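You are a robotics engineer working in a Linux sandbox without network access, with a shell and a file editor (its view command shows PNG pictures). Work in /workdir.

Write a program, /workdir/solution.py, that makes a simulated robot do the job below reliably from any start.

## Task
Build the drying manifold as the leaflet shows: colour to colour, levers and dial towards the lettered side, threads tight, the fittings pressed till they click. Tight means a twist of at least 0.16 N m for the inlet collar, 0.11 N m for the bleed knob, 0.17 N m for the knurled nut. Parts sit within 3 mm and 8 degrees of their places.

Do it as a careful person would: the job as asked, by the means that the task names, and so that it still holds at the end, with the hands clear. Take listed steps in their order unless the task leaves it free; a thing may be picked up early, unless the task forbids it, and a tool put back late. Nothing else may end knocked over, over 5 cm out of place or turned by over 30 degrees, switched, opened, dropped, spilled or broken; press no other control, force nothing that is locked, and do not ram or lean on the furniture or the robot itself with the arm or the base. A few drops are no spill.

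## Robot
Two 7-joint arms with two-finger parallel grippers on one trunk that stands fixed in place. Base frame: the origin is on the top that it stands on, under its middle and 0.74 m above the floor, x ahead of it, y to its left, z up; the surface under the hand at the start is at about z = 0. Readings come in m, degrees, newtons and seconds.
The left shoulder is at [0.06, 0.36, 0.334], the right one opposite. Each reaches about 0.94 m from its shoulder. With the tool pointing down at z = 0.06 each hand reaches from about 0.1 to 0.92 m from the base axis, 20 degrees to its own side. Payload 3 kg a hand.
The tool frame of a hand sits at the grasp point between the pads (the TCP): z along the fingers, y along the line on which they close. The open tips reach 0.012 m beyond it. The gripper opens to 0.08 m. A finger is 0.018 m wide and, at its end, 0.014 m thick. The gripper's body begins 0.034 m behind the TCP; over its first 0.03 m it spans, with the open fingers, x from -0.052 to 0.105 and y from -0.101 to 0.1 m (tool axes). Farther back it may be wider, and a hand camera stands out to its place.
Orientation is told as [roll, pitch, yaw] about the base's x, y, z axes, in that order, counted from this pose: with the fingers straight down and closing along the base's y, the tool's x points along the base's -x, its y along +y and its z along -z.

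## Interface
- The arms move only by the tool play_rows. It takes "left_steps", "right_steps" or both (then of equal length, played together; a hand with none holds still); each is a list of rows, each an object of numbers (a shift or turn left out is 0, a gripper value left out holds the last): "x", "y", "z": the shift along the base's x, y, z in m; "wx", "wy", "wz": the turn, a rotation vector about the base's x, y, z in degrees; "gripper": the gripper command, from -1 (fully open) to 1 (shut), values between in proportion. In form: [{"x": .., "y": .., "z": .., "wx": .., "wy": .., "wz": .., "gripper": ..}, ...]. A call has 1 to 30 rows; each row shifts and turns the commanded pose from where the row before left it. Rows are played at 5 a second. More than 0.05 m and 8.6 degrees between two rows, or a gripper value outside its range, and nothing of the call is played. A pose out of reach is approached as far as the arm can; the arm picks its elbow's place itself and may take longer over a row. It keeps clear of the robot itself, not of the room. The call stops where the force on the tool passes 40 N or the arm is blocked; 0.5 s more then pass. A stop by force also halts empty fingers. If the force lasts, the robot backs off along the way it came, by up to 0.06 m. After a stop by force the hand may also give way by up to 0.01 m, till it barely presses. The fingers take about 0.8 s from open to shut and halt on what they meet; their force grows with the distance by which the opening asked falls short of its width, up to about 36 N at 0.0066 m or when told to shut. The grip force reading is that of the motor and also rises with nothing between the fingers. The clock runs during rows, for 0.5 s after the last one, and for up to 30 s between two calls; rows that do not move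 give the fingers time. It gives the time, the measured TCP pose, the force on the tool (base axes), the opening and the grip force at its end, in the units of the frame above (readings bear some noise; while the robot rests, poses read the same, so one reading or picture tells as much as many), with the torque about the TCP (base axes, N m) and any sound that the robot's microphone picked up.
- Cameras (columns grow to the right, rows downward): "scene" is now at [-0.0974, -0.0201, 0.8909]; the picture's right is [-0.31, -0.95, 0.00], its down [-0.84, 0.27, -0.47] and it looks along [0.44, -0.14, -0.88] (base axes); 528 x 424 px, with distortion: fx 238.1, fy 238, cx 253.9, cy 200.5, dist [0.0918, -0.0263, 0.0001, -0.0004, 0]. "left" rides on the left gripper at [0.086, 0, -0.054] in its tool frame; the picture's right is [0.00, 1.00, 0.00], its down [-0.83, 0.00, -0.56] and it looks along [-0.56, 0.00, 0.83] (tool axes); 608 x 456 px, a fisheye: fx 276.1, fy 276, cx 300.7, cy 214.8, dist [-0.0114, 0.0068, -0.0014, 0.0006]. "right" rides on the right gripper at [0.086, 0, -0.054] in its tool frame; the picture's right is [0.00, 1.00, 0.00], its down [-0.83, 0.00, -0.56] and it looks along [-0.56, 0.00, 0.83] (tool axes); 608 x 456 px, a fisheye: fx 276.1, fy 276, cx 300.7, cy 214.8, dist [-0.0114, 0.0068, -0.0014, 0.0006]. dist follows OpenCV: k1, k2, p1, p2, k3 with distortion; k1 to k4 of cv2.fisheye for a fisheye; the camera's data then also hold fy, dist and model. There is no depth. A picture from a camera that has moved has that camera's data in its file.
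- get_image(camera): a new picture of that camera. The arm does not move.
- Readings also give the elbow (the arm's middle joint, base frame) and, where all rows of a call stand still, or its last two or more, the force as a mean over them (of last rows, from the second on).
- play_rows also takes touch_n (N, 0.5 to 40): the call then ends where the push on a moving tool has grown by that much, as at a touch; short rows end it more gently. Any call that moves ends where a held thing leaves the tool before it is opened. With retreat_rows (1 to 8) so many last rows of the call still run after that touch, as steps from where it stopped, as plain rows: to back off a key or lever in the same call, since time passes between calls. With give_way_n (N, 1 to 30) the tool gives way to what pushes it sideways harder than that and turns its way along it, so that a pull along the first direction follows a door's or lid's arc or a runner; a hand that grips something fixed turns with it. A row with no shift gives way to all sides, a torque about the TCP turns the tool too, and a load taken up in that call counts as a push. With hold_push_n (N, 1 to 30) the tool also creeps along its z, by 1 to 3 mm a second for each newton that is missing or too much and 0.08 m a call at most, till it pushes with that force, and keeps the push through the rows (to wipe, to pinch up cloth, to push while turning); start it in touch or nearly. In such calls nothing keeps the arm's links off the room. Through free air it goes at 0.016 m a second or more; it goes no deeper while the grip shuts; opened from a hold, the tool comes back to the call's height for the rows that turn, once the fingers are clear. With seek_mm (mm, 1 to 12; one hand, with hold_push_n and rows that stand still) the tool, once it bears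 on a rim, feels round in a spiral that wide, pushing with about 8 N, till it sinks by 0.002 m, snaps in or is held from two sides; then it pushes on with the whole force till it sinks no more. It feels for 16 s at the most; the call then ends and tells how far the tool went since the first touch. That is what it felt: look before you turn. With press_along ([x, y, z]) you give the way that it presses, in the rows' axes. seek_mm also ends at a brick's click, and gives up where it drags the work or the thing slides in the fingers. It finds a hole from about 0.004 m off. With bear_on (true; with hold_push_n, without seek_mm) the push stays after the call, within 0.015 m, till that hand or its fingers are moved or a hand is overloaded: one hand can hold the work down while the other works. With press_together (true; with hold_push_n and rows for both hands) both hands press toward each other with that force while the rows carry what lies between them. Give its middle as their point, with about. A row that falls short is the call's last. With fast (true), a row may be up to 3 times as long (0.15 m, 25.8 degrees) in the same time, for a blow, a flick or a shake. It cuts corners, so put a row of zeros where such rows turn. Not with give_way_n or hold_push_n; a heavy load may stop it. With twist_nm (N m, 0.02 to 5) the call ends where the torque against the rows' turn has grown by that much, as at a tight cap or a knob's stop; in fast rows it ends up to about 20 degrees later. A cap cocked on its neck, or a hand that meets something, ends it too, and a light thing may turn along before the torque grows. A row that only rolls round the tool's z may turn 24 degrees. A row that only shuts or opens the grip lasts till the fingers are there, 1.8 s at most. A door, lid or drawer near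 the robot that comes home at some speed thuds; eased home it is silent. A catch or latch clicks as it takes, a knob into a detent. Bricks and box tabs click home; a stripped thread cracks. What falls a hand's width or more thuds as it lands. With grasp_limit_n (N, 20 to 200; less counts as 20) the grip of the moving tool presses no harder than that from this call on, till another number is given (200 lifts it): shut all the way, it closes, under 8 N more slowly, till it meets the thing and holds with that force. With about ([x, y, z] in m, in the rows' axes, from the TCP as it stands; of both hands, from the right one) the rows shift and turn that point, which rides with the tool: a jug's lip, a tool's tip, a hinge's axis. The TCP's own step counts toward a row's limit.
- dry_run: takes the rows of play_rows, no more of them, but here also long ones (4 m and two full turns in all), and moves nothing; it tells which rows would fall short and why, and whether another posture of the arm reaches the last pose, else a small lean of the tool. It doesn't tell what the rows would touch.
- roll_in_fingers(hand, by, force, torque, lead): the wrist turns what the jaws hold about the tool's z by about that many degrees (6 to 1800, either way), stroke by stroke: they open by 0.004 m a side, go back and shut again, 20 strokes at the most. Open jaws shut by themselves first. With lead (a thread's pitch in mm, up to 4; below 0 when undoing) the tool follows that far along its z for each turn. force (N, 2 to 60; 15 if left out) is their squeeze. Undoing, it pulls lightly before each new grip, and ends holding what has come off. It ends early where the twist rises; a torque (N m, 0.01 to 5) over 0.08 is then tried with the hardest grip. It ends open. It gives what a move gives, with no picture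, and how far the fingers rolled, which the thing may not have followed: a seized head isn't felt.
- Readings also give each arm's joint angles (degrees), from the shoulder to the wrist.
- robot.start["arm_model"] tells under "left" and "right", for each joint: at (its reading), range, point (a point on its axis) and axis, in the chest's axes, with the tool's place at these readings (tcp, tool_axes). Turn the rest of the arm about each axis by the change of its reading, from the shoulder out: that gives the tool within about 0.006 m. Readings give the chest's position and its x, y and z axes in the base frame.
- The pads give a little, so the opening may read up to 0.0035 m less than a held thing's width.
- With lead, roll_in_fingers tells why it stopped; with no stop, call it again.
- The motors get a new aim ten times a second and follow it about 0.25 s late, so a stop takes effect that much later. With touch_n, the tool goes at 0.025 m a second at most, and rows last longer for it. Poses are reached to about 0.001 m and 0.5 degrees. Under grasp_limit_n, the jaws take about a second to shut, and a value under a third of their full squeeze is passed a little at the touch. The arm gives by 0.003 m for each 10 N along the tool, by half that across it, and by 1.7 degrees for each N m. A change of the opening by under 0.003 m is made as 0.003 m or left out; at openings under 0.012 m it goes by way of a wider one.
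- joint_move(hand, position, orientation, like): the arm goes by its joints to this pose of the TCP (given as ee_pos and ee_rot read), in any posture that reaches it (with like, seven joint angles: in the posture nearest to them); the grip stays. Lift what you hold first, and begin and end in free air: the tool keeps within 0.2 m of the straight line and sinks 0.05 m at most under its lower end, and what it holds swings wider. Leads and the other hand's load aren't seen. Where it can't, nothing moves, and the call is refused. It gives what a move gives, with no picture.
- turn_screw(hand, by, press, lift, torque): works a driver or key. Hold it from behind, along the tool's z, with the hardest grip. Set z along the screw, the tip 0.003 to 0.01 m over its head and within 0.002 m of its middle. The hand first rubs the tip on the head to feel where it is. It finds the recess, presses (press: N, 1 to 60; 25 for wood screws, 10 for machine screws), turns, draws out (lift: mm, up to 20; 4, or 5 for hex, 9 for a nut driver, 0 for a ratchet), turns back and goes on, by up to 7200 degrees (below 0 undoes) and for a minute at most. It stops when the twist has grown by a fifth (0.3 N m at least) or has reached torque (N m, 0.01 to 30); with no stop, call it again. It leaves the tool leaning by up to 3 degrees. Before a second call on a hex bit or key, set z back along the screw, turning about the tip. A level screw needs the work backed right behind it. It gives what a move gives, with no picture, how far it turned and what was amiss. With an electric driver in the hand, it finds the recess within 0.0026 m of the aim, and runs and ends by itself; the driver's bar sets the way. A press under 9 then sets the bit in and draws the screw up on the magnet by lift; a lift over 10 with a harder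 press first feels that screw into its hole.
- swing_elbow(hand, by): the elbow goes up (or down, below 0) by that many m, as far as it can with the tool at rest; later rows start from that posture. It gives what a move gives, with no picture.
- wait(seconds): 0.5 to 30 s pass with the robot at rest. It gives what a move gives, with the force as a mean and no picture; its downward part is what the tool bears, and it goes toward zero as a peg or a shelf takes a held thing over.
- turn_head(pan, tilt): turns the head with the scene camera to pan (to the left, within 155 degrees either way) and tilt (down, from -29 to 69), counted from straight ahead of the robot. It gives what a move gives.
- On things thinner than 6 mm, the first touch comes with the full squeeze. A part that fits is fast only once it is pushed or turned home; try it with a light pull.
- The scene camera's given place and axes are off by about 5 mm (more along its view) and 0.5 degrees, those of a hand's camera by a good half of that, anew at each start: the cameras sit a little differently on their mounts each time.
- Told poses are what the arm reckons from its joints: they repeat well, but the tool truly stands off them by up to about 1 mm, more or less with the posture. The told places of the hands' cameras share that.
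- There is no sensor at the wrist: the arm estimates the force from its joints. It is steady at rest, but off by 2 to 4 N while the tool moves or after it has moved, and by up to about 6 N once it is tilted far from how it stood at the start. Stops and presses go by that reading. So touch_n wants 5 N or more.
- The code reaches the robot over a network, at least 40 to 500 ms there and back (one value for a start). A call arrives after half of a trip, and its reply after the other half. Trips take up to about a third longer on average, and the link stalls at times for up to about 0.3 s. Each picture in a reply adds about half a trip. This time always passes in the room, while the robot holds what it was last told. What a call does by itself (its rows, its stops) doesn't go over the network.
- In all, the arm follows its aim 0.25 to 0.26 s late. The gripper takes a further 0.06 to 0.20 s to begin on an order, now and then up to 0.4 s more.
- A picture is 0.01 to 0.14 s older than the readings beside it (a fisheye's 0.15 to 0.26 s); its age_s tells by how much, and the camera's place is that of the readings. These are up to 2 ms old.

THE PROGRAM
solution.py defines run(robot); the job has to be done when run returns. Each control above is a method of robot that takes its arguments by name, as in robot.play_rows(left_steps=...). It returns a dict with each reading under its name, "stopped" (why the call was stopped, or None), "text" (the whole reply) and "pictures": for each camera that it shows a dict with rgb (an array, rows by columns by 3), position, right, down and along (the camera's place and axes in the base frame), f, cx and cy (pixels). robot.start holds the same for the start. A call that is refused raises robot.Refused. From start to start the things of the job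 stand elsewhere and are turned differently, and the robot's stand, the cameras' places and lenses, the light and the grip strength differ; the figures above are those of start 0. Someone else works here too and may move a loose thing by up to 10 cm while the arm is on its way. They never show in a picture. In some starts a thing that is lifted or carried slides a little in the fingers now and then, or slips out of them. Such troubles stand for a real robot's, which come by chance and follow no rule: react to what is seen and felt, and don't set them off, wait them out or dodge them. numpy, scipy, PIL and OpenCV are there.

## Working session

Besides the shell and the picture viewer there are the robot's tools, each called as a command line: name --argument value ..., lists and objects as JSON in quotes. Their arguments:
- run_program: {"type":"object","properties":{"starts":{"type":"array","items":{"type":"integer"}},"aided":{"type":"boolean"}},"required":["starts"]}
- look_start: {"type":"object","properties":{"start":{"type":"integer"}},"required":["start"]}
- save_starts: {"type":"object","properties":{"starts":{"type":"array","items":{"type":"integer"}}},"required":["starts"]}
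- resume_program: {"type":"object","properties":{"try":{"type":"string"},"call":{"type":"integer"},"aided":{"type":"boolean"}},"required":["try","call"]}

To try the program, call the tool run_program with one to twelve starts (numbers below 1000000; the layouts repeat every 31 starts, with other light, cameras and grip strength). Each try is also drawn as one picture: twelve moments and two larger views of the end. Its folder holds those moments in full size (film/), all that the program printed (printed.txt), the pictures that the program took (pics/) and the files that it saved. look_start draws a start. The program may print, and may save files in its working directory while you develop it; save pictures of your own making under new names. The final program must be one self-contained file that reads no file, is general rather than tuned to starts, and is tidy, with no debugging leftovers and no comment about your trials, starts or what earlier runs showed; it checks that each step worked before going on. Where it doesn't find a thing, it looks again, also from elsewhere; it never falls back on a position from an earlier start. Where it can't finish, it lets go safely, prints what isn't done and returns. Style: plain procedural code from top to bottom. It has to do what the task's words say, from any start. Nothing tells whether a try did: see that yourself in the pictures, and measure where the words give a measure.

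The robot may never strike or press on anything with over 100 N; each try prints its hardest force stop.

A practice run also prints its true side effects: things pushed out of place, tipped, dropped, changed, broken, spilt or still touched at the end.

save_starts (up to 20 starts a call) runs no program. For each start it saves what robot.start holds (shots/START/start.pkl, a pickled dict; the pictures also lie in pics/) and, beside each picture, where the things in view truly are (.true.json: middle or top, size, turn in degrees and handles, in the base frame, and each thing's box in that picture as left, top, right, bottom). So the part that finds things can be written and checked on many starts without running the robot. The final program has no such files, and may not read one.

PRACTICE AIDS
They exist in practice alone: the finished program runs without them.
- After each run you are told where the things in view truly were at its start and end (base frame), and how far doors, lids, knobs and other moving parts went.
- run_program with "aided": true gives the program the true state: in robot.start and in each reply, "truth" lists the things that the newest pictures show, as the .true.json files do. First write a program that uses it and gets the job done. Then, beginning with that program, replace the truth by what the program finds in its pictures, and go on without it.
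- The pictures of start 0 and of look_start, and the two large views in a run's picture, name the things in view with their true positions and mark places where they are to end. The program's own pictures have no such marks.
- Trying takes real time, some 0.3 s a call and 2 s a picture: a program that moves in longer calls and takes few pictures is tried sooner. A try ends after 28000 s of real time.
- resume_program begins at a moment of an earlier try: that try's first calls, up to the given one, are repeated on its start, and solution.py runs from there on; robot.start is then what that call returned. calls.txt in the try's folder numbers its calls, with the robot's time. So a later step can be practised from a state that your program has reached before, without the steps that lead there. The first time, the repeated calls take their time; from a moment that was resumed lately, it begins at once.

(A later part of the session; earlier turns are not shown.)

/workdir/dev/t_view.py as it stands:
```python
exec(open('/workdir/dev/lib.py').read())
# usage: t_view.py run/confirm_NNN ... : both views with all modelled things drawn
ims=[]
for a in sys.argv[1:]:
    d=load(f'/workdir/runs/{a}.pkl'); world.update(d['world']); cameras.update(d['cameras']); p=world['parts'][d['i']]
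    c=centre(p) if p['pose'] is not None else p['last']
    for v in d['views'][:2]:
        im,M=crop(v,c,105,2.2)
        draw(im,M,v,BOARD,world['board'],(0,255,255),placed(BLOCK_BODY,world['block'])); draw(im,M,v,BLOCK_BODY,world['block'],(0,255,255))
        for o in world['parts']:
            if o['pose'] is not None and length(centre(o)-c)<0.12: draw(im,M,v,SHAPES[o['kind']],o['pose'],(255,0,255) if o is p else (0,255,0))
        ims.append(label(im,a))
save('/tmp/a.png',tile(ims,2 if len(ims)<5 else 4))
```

View /tmp/a.png

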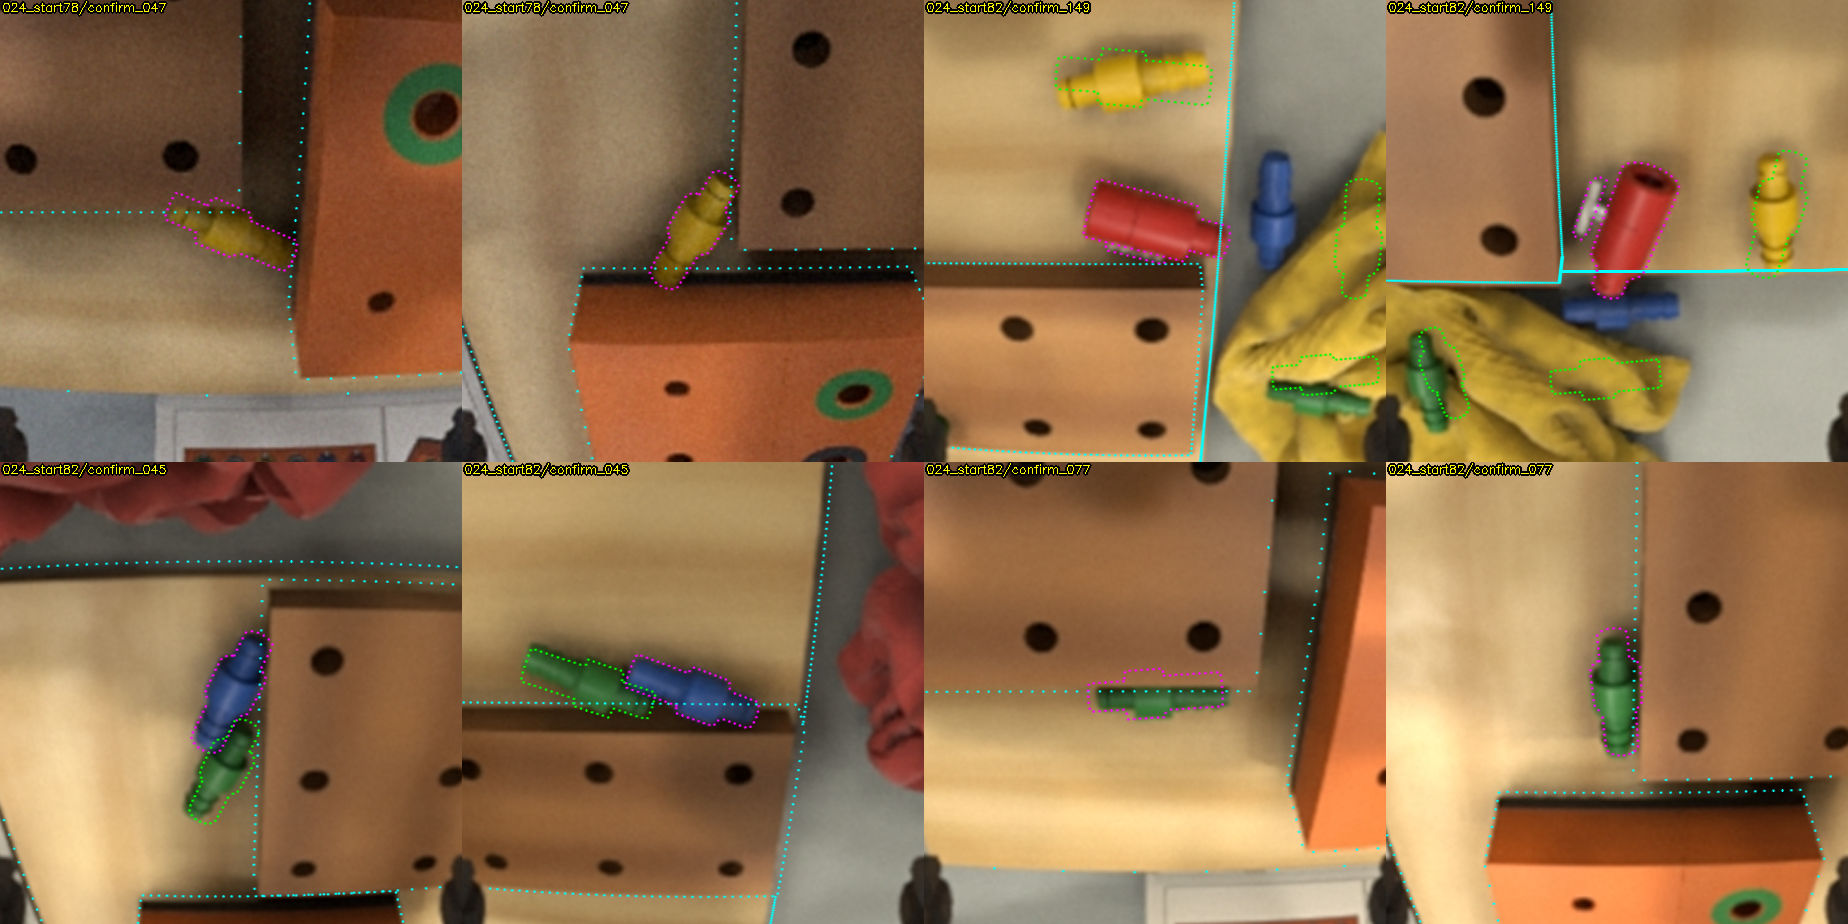

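```bash
cd /workdir; python dev/lg.py 024_start82 | cut -c1-130 | grep -v joint_move | awk '/== mount 10/{f=1} f' | head -24; echo; python dev/lg.py 024_start81 | cut -c1-130 | grep -v joint_move | awk '/== mount 0/{exit} 1' | grep -vE "^ #|taken|release" | awk '{k=$1$2$3$4$5; c[k]++; if (c[k]<6) print}' | head -80
```

```text
== mount 10 blue valve call 1155 t 2323 real 2594
 confirm blue valve pic165 n2 0.74 at [262.1 -70.5 17.5] tilt 90 err [1.1 -0.5 0.5] tt 90
== free 10 blue valve call 1162 t 2339 real 2603
 take blue valve right any w35 o49 cost 3.0 lean 0
 taken pic166 w26.5
 put down blue valve w26.5
 #1179 r row 4: touch p[269.8 8.7 22.8] f[0.9, -0.9, 2.8] w26.2
 release rise -16.9
 confirm blue valve pic168 n2 0.68 at [266.9 8.7 17.5] tilt 90 err [-0.1 0.7 0.5] tt 90
 take blue valve right foot w12 o26 cost 0.1 lean 0
 #1193 r row 1: touch p[244.8 5.2 37.7] f[-0.8, -1.3, 2.7] w25.2
 #1194 r row 1: touch p[245.2 5.1 37.7] f[-0.4, -2.5, 3.3] w25.5
!! blue valve: the fingers met something
== mount 10 blue valve call 1198 t 2411 real 2644
 confirm blue valve pic171 n2 0.69 at [266.7 8.6 17.5] tilt 90 err [-0.3 0.6 0.5] tt 90
 take blue valve left foot w12 o26 cost 1.1 lean 0
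 #1211 l row 1: touch p[244.9 4.3 37.6] f[0.0, -2.7, 0.9] w25.8
 #1212 l row 1: touch p[245.3 3.9 37.6] f[0.3, -0.8, -1.6] w25.8
!! blue valve: the fingers met something
== mount 10 blue valve call 1216 t 2450 real 2665
 confirm blue valve pic174 n2 0.70 at [266.9 8.9 17.5] tilt 90 err [-0.1 0.9 0.5] tt 90
 take blue valve right foot w12 o26 cost 6.0 lean 0
 #1228 r row 1: touch p[244.7 4.4 34.1] f[1.8, 0.1, 2.5] w25.5
 #1229 r row 1: touch p[245.5 4.7 34.3] f[0.7, -0.9, 1.6] w25.5

survey [blue tail 0.54] t 72 real 517
 confirm green valve pic19 n2 0.58 at [428.7 199.5 18.2] tilt 90 err [-0.3 0.5 0.2] tt 90
== free 12 green valve call 45 t 120 real 551
 take green valve left any w26 o40 cost 11.8 lean 15
!! green valve: it left the fingers
 confirm green valve pic25 n2 0.70 at [438.1 192.2 17.5] tilt 90 err [-0.9 0.2 0.5] tt 90
== free 12 green valve call 75 t 179 real 614
 confirm blue valve pic27 n2 0.74 at [457.7 266. 17.5] tilt 90 err [0.7 0. 0.5] tt 90
 take blue valve left any w31 o45 cost 3.5 lean 0
 put down blue valve w26.5
 confirm green valve pic30 n2 0.64 at [437.1 192.5 17.5] tilt 90 err [-1.9 0.5 0.5] tt 90
== free 12 green valve call 105 t 247 real 700
 confirm stopper pic32 n2 0.82 at [498.3 242.8 18.9] tilt 90 err [0.3 0.8 -0.1] tt 90
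 take stopper left top w20 o34 cost 1.3 lean 15
 put down stopper w18.7
 confirm green valve pic35 n2 0.68 at [438. 192.1 17.5] tilt 90 err [-1. 0.1 0.5] tt 90
== free 12 green valve call 134 t 309 real 780
 confirm filter pic37 n2 0.65 at [484.1 321. 30.] tilt 0 err [0.1 0. -0.] tt 0
 take filter left top w36 o50 cost 0.0 lean 0
 put down filter w34.8
 confirm green valve pic40 n2 0.63 at [438.1 191.9 17.5] tilt 90 err [-0.9 -0.1 0.5] tt 90
== free 12 green valve call 165 t 372 real 838
!! green valve: no hand can get at it
 confirm green valve pic42 n2 0.60 at [437. 192.6 17.5] tilt 90 err [-2. 0.6 0.5] tt 90
!! green valve: no hand can get at it
 confirm green valve pic44 n2 0.68 at [437.8 192.1 17.5] tilt 90 err [-1.2 0.1 0.5] tt 90
!! green valve: no hand can get at it
survey [blue tail 0.54] t 504 real 951
 confirm green valve pic63 n2 0.59 at [437.1 192.8 17.5] tilt 90 err [-1.9 0.8 0.5] tt 90
!! green valve: no hand can get at it
 confirm green valve pic65 n2 0.59 at [437.3 193. 17.5] tilt 90 err [-1.7 1. 0.5] tt 90
!! green valve: no hand can get at it
 confirm green valve pic67 n2 0.60 at [437.2 192.7 17.5] tilt 90 err [-1.8 0.7 0.5] tt 90
 confirm red tail pic69 n2 0.59 at [424.5 -250.2 17.4] tilt 90 err [0.5 -1.2 -0.6] tt 90
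== free 13 red tail call 267 t 622 real 1017
 confirm yellow tail pic71 n2 0.77 at [448.1 -283.8 17.4] tilt 90
 take yellow tail right top w12 o26 cost 1.6 lean 0
 put down yellow tail w9.9
 confirm red tail pic74 n2 0.60 at [424.8 -249.8 17.4] tilt 90 err [0.8 -0.8 -0.6] tt 90
== free 13 red tail call 299 t 678 real 1060
 push red tail right [436.8 -288.8 22.5] step [9.1 33.8 0.] lean 0
 confirm red tail pic76 n2 0.66 at [422.7 -246.2 17.4] tilt 90 err [0.7 -0.2 -0.6] tt 90
== free 13 red tail call 312 t 707 real 1109
 take red tail right any w34 o48 cost 14.9 lean 15
!! red tail: the fingers did not close on it
 confirm red tail pic82 n2 0.57 at [421.9 -229.9 17.4] tilt 90 err [-0.1 -0.9 0.4] tt 90
== free 13 red tail call 341 t 762 real 1145
 push red tail right [430.4 -271. 24.9] step [17.5 30.3 0.] lean 20
 confirm red tail pic84 n2 0.57 nopose true [[0.424, -0.206, 0.017]]
 confirm red tail pic101 n2 0.34 nopose true [[0.424, -0.206, 0.017]]
 confirm red tail pic115 n2 0.32 nopose true [[0.424, -0.206, 0.017]]
!! red tail: not found
 confirm red tail pic132 n2 0.34 nopose true [[0.424, -0.206, 0.017]]
 confirm red tail pic149 n2 0.32 nopose true [[0.424, -0.206, 0.017]]
 confirm red tail pic163 n2 0.30 nopose true [[0.424, -0.206, 0.017]]
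!! red tail: not found
 confirm red tail pic180 n2 0.31 nopose true [[0.424, -0.206, 0.017]]
 confirm red tail pic197 n2 0.30 nopose true [[0.424, -0.206, 0.017]]
 confirm red tail pic211 n2 0.32 nopose true [[0.424, -0.206, 0.017]]
!! red tail: not found
survey [red tail 0.32, blue tail 0.54] t 1654 real 1840
 confirm red tail pic233 n2 0.36 nopose true [[0.424, -0.206, 0.017]]
 confirm red tail pic238 n2 0.32 nopose true [[0.424, -0.206, 0.017]]
!! red tail: not found
 confirm red tail pic270 n2 0.32 nopose true [[0.424, -0.206, 0.017]]
!! red tail: not found
 confirm green tail pic326 n2 0.53 at [420.8 -161.7 17.4] tilt 90
== free 16 green tail call 964 t 2343 real 2338
 confirm gauge pic328 n2 0.71 at [474. -180.2 18.1] tilt 90 err [-0. -0.2 0.1] tt 90
 take gauge right foot w14 o28 cost 0.9 lean 0
 put down gauge w14.8
 confirm green tail pic331 n2 0.49 at [420.5 -161.2 17.4] tilt 90
== free 16 green tail call 994 t 2409 real 2383
 confirm blue tail pic333 n2 0.60 at [337.5 -169.8 35.] tilt 0 err [0.5 0.2 -0.] tt 0
 take blue tail left top w12 o26 cost 0.0 lean 0
 put down blue tail w10.4
 confirm green tail pic336 n2 0.54 at [420.8 -161.4 17.4] tilt 90
== free 16 green tail call 1028 t 2490 real 2433
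 confirm knob pic338 n2 0.79 at [489.2 -251. 22.] tilt 0 err [0.2 -1. 0.] tt 0
 take knob right top w26 o40 cost 0.0 lean 0
```

```bash
cd /workdir; python dev/lg.py 024_start79 | cut -c1-130 | grep -v joint_move | awk '/== mount 0/{f=1} /== mount 13/{f=0} !f' | grep -vE "taken|release|hp|regard|inspect" | awk '{k=$1$2$3$4$5; c[k]++; if (c[k]<6) print}' | head -90
```

```text
survey [green valve 0.48] t 85 real 494
 confirm stopper pic19 n2 0.68 at [546. 110.6 9.9] tilt 90 err [0. 0.6 -0.1] tt 90
== free 7 stopper call 44 t 133 real 523
 confirm collar pic21 n2 0.71 at [473.2 105.5 34.] tilt 0 err [0.2 0.5 -0.] tt 0
 take collar left top w34 o48 cost 0.0 lean 0
 put down collar w33.2
 #67 l row 3: touch p[255.5 -0.5 56.] f[1.5, 1.1, 1.4] w33.2
 confirm stopper pic24 n2 0.70 at [546.3 110.6 9.9] tilt 90 err [0.3 0.6 -0.1] tt 90
== free 7 stopper call 75 t 203 real 602
 push stopper left [512.2 104.6 22.5] step [33.8 9.1 0.] lean 0
 confirm blue valve pic26 n2 0.77 at [544. 67.8 10.9] tilt 90 err [-0. -0.2 0.9] tt 90
== free 10 blue valve call 88 t 237 real 630
 confirm stopper pic28 n2 0.84 at [572.5 125.8 9.9] tilt 90 err [0.5 0.8 -0.1] tt 90
 take stopper left any w31 o45 cost 3.1 lean 0
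 put down stopper w28.9
 #109 l row 4: touch p[224.5 58.4 21.6] f[1.5, 0.8, 2.0] w28.9
 confirm blue valve pic31 n2 0.75 at [543.8 67.7 11.6] tilt 90 err [-0.2 -0.3 1.6] tt 90
== free 10 blue valve call 117 t 300 real 688
 push blue valve left [508.3 43.6 24.9] step [17.5 30.3 0.] lean 20
 confirm blue valve pic33 n2 0.78 at [553.9 69.2 8.5] tilt 90 err [-0.1 0.2 0.5] tt 90
== free 10 blue valve call 130 t 338 real 730
 take blue valve left foot w12 o17 cost 7.1 lean 30
 #136 l row 1: touch p[555.2 102.8 26.4] f[1.3, 0.2, 2.4] w16.7
 #137 l row 1: touch p[554.6 102. 25.8] f[0.9, 0.3, 1.7] w16.7
!! blue valve: the fingers met something
 confirm blue valve pic36 n2 0.78 at [553.9 69. 8.5] tilt 90 err [-0.1 -0. 0.5] tt 90
== free 10 blue valve call 147 t 382 real 777
 take blue valve right foot w12 o17 cost 8.3 lean 30
 put down blue valve w10.5
 #163 r row 4: touch p[192.2 -55.1 24.4] f[0.1, -1.1, -0.4] w10.5
 confirm red tail pic39 n2 0.61 at [421.7 -461.3 17.4] tilt 90 err [-0.3 -0.3 0.4] tt 90
== free 13 red tail call 173 t 458 real 840
 confirm gauge pic41 n2 0.75 at [480.4 -467.9 18.1] tilt 90 err [-0.6 0.1 0.1] tt 90
 take gauge right foot w14 o28 cost 1.1 lean 0
 put down gauge w14.6
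 confirm red tail pic44 n2 0.53 at [421.3 -461.2 17.4] tilt 90 err [-0.7 -0.2 0.4] tt 90
== free 13 red tail call 203 t 528 real 891
 confirm green tail pic46 n2 0.59 at [338.1 -422.1 35.] tilt 0
 take green tail right top w12 o26 cost 1.3 lean 15
 put down green tail w10.3
 confirm red tail pic49 n2 0.55 at [421.2 -461. 17.4] tilt 90 err [-0.8 0. 0.4] tt 90
== free 13 red tail call 232 t 594 real 942
 confirm knob pic51 n2 0.78 at [466.8 -373.1 22.] tilt 0 err [-0.2 -0.1 0.] tt 0
 take knob right top w26 o40 cost 0.0 lean 0
 put down knob w24.6
 #253 r row 4: touch p[479.9 -69.7 35.2] f[-1.6, 1.1, -0.3] w24.6
 confirm red tail pic54 n2 0.57 at [421.2 -460.5 17.4] tilt 90 err [-0.8 0.5 0.4] tt 90
== free 13 red tail call 261 t 659 real 986
!! red tail: no hand can get at it
 confirm red tail pic56 n2 0.56 at [421.1 -460.8 17.4] tilt 90 err [-0.9 0.2 0.4] tt 90
== free 13 red tail call 271 t 684 real 1002
!! red tail: no hand can get at it
 confirm red tail pic58 n2 0.54 at [421.3 -460.7 17.4] tilt 90 err [-0.7 0.3 0.4] tt 90
!! red tail: no hand can get at it
 confirm red tail pic60 n2 0.50 at [421.3 -460.9 17.4] tilt 90 err [-0.7 0.1 0.4] tt 90
!! red tail: no hand can get at it
survey [green valve 0.48, red tail 0.50] t 824 real 1105
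 confirm red tail pic79 n2 0.56 at [421. -460.5 17.4] tilt 90 err [-1. 0.5 0.4] tt 90
 take red tail right any w33 o47 cost 14.6 lean 15
 put down red tail w32.7
 #351 r row 4: touch p[289.2 169.2 18.7] f[-1.7, -0.3, 0.7] w32.7
 confirm yellow tail pic82 n2 0.61 at [421.5 -402. 17.4] tilt 90
== free 15 yellow tail call 360 t 914 real 1256
 take yellow tail right any w46 o60 cost 8.5 lean 0
 put down yellow tail w45.4
 #374 r row 2: touch p[374.9 186.6 25.8] f[-0.3, -0.6, 2.7] w45.4
 #375 r row 3: touch p[374.9 186.5 24.9] f[-0.2, -1.0, 3.1] w45.4
 #376 r row 4: touch p[375.1 186.4 24.7] f[-0.8, -0.6, 3.7] w45.4
== mount 13 red tail call 1375 t 3329 real 3284
 confirm red tail pic184 n2 0.76 at [295.5 156.8 8.4] tilt 90 err [-0.5 0.8 -0.6] tt 90
 take red tail right any w46 o60 cost 3.0 lean 0
 #1388 r row 2: touch p[296.1 157.9 19.8] f[-2.0, 2.9, 0.8] w59.9
 #1389 r row 2: touch p[296.3 158.7 18.9] f[-1.7, 1.6, 1.8] w59.9
!! red tail: the fingers met something
== mount 13 red tail call 1393 t 3371 real 3354
 confirm red tail pic187 n2 0.78 at [295.6 155.3 8.4] tilt 90 err [-0.4 0.3 -0.6] tt 90
 take red tail right any w46 o60 cost 4.0 lean 0
 #1405 r row 2: touch p[296.1 155. 18.7] f[-0.5, 1.4, 1.6] w59.9
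 #1406 r row 3: touch p[295.9 155.2 18.2] f[0.0, 2.6, 0.7] w59.9
!! red tail: the fingers met something
== mount 13 red tail call 1412 t 3422 real 3421
 confirm red tail pic190 n2 0.75 at [296. 155. 8.4] tilt 90 err [-0. 0. -0.6] tt 90
 take red tail left any w46 o60 cost 5.0 lean 0
 #1425 l row 3: touch p[297.7 153.9 17.5] f[0.6, -0.9, 5.2] w59.7
 #1426 l row 3: touch p[297.6 154. 17.2] f[0.4, -1.0, 4.9] w59.7
 #1427 l row 2: touch p[297.7 154. 17.4] f[0.8, -0.7, 6.1] w59.7
 put down red tail w45.1
 #1435 l row 3: touch p[260.5 -1.3 25.9] f[-0.1, -2.4, 3.4] w45.1
 confirm red tail pic193 n2 0.65 at [261.3 2.5 17.4] tilt 90 err [0.3 0.5 -0.6] tt 90
 take red tail right foot w17 o31 cost 0.4 lean 0
```

```bash
cd /workdir; python dev/t_view.py 024_start82/confirm_168 024_start81/confirm_040 024_start81/confirm_074 024_start81/confirm_101 024_start81/confirm_336 024_start79/confirm_054; python dev/lg.py 024_start82 | cut -c1-130 | grep -v joint_move | awk '/== mount 10 blue valve call 1216/{f=1} f' | grep -E "take|#" | head -24
```

```text
 take blue valve right foot w12 o26 cost 6.0 lean 0
 #1228 r row 1: touch p[244.7 4.4 34.1] f[1.8, 0.1, 2.5] w25.5
 #1229 r row 1: touch p[245.5 4.7 34.3] f[0.7, -0.9, 1.6] w25.5
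 take blue valve left foot w12 o26 cost 7.0 lean 0
 #1247 l row 1: touch p[244.9 3.6 37.8] f[-1.3, -2.5, -0.6] w25.8
 #1248 l row 1: touch p[245. 3.8 37.9] f[-1.0, -1.3, -1.6] w25.8
 take blue valve right foot w12 o26 cost 12.0 lean 0
 #1298 r row 1: touch p[244.8 5.8 34.6] f[0.8, 0.6, 2.0] w25.2
 #1299 r row 1: touch p[245.3 5.3 34.6] f[2.5, 0.6, 1.1] w25.2
 take blue valve left foot w12 o26 cost 13.0 lean 0
 #1316 l row 1: touch p[244.8 4.3 37.7] f[-2.2, -3.0, -0.5] w25.2
 #1317 l row 1: touch p[244.9 4.5 37.7] f[-2.2, -1.3, 1.4] w25.2
 take blue valve right any w29 o43 cost 3.0 lean 0
 taken pic204 w26.2
 #1343 r row 4: touch p[265.3 17. 22.4] f[0.9, 0.7, 0.3] w26.2
 take blue valve right foot w12 o26 cost 1.1 lean 0
 #1357 r row 1: touch p[269.4 -10.4 34.2] f[-0.1, 1.3, 1.4] w25.2
 #1358 r row 1: touch p[269. -11.5 31.4] f[-1.0, 1.5, 2.8] w25.2
```

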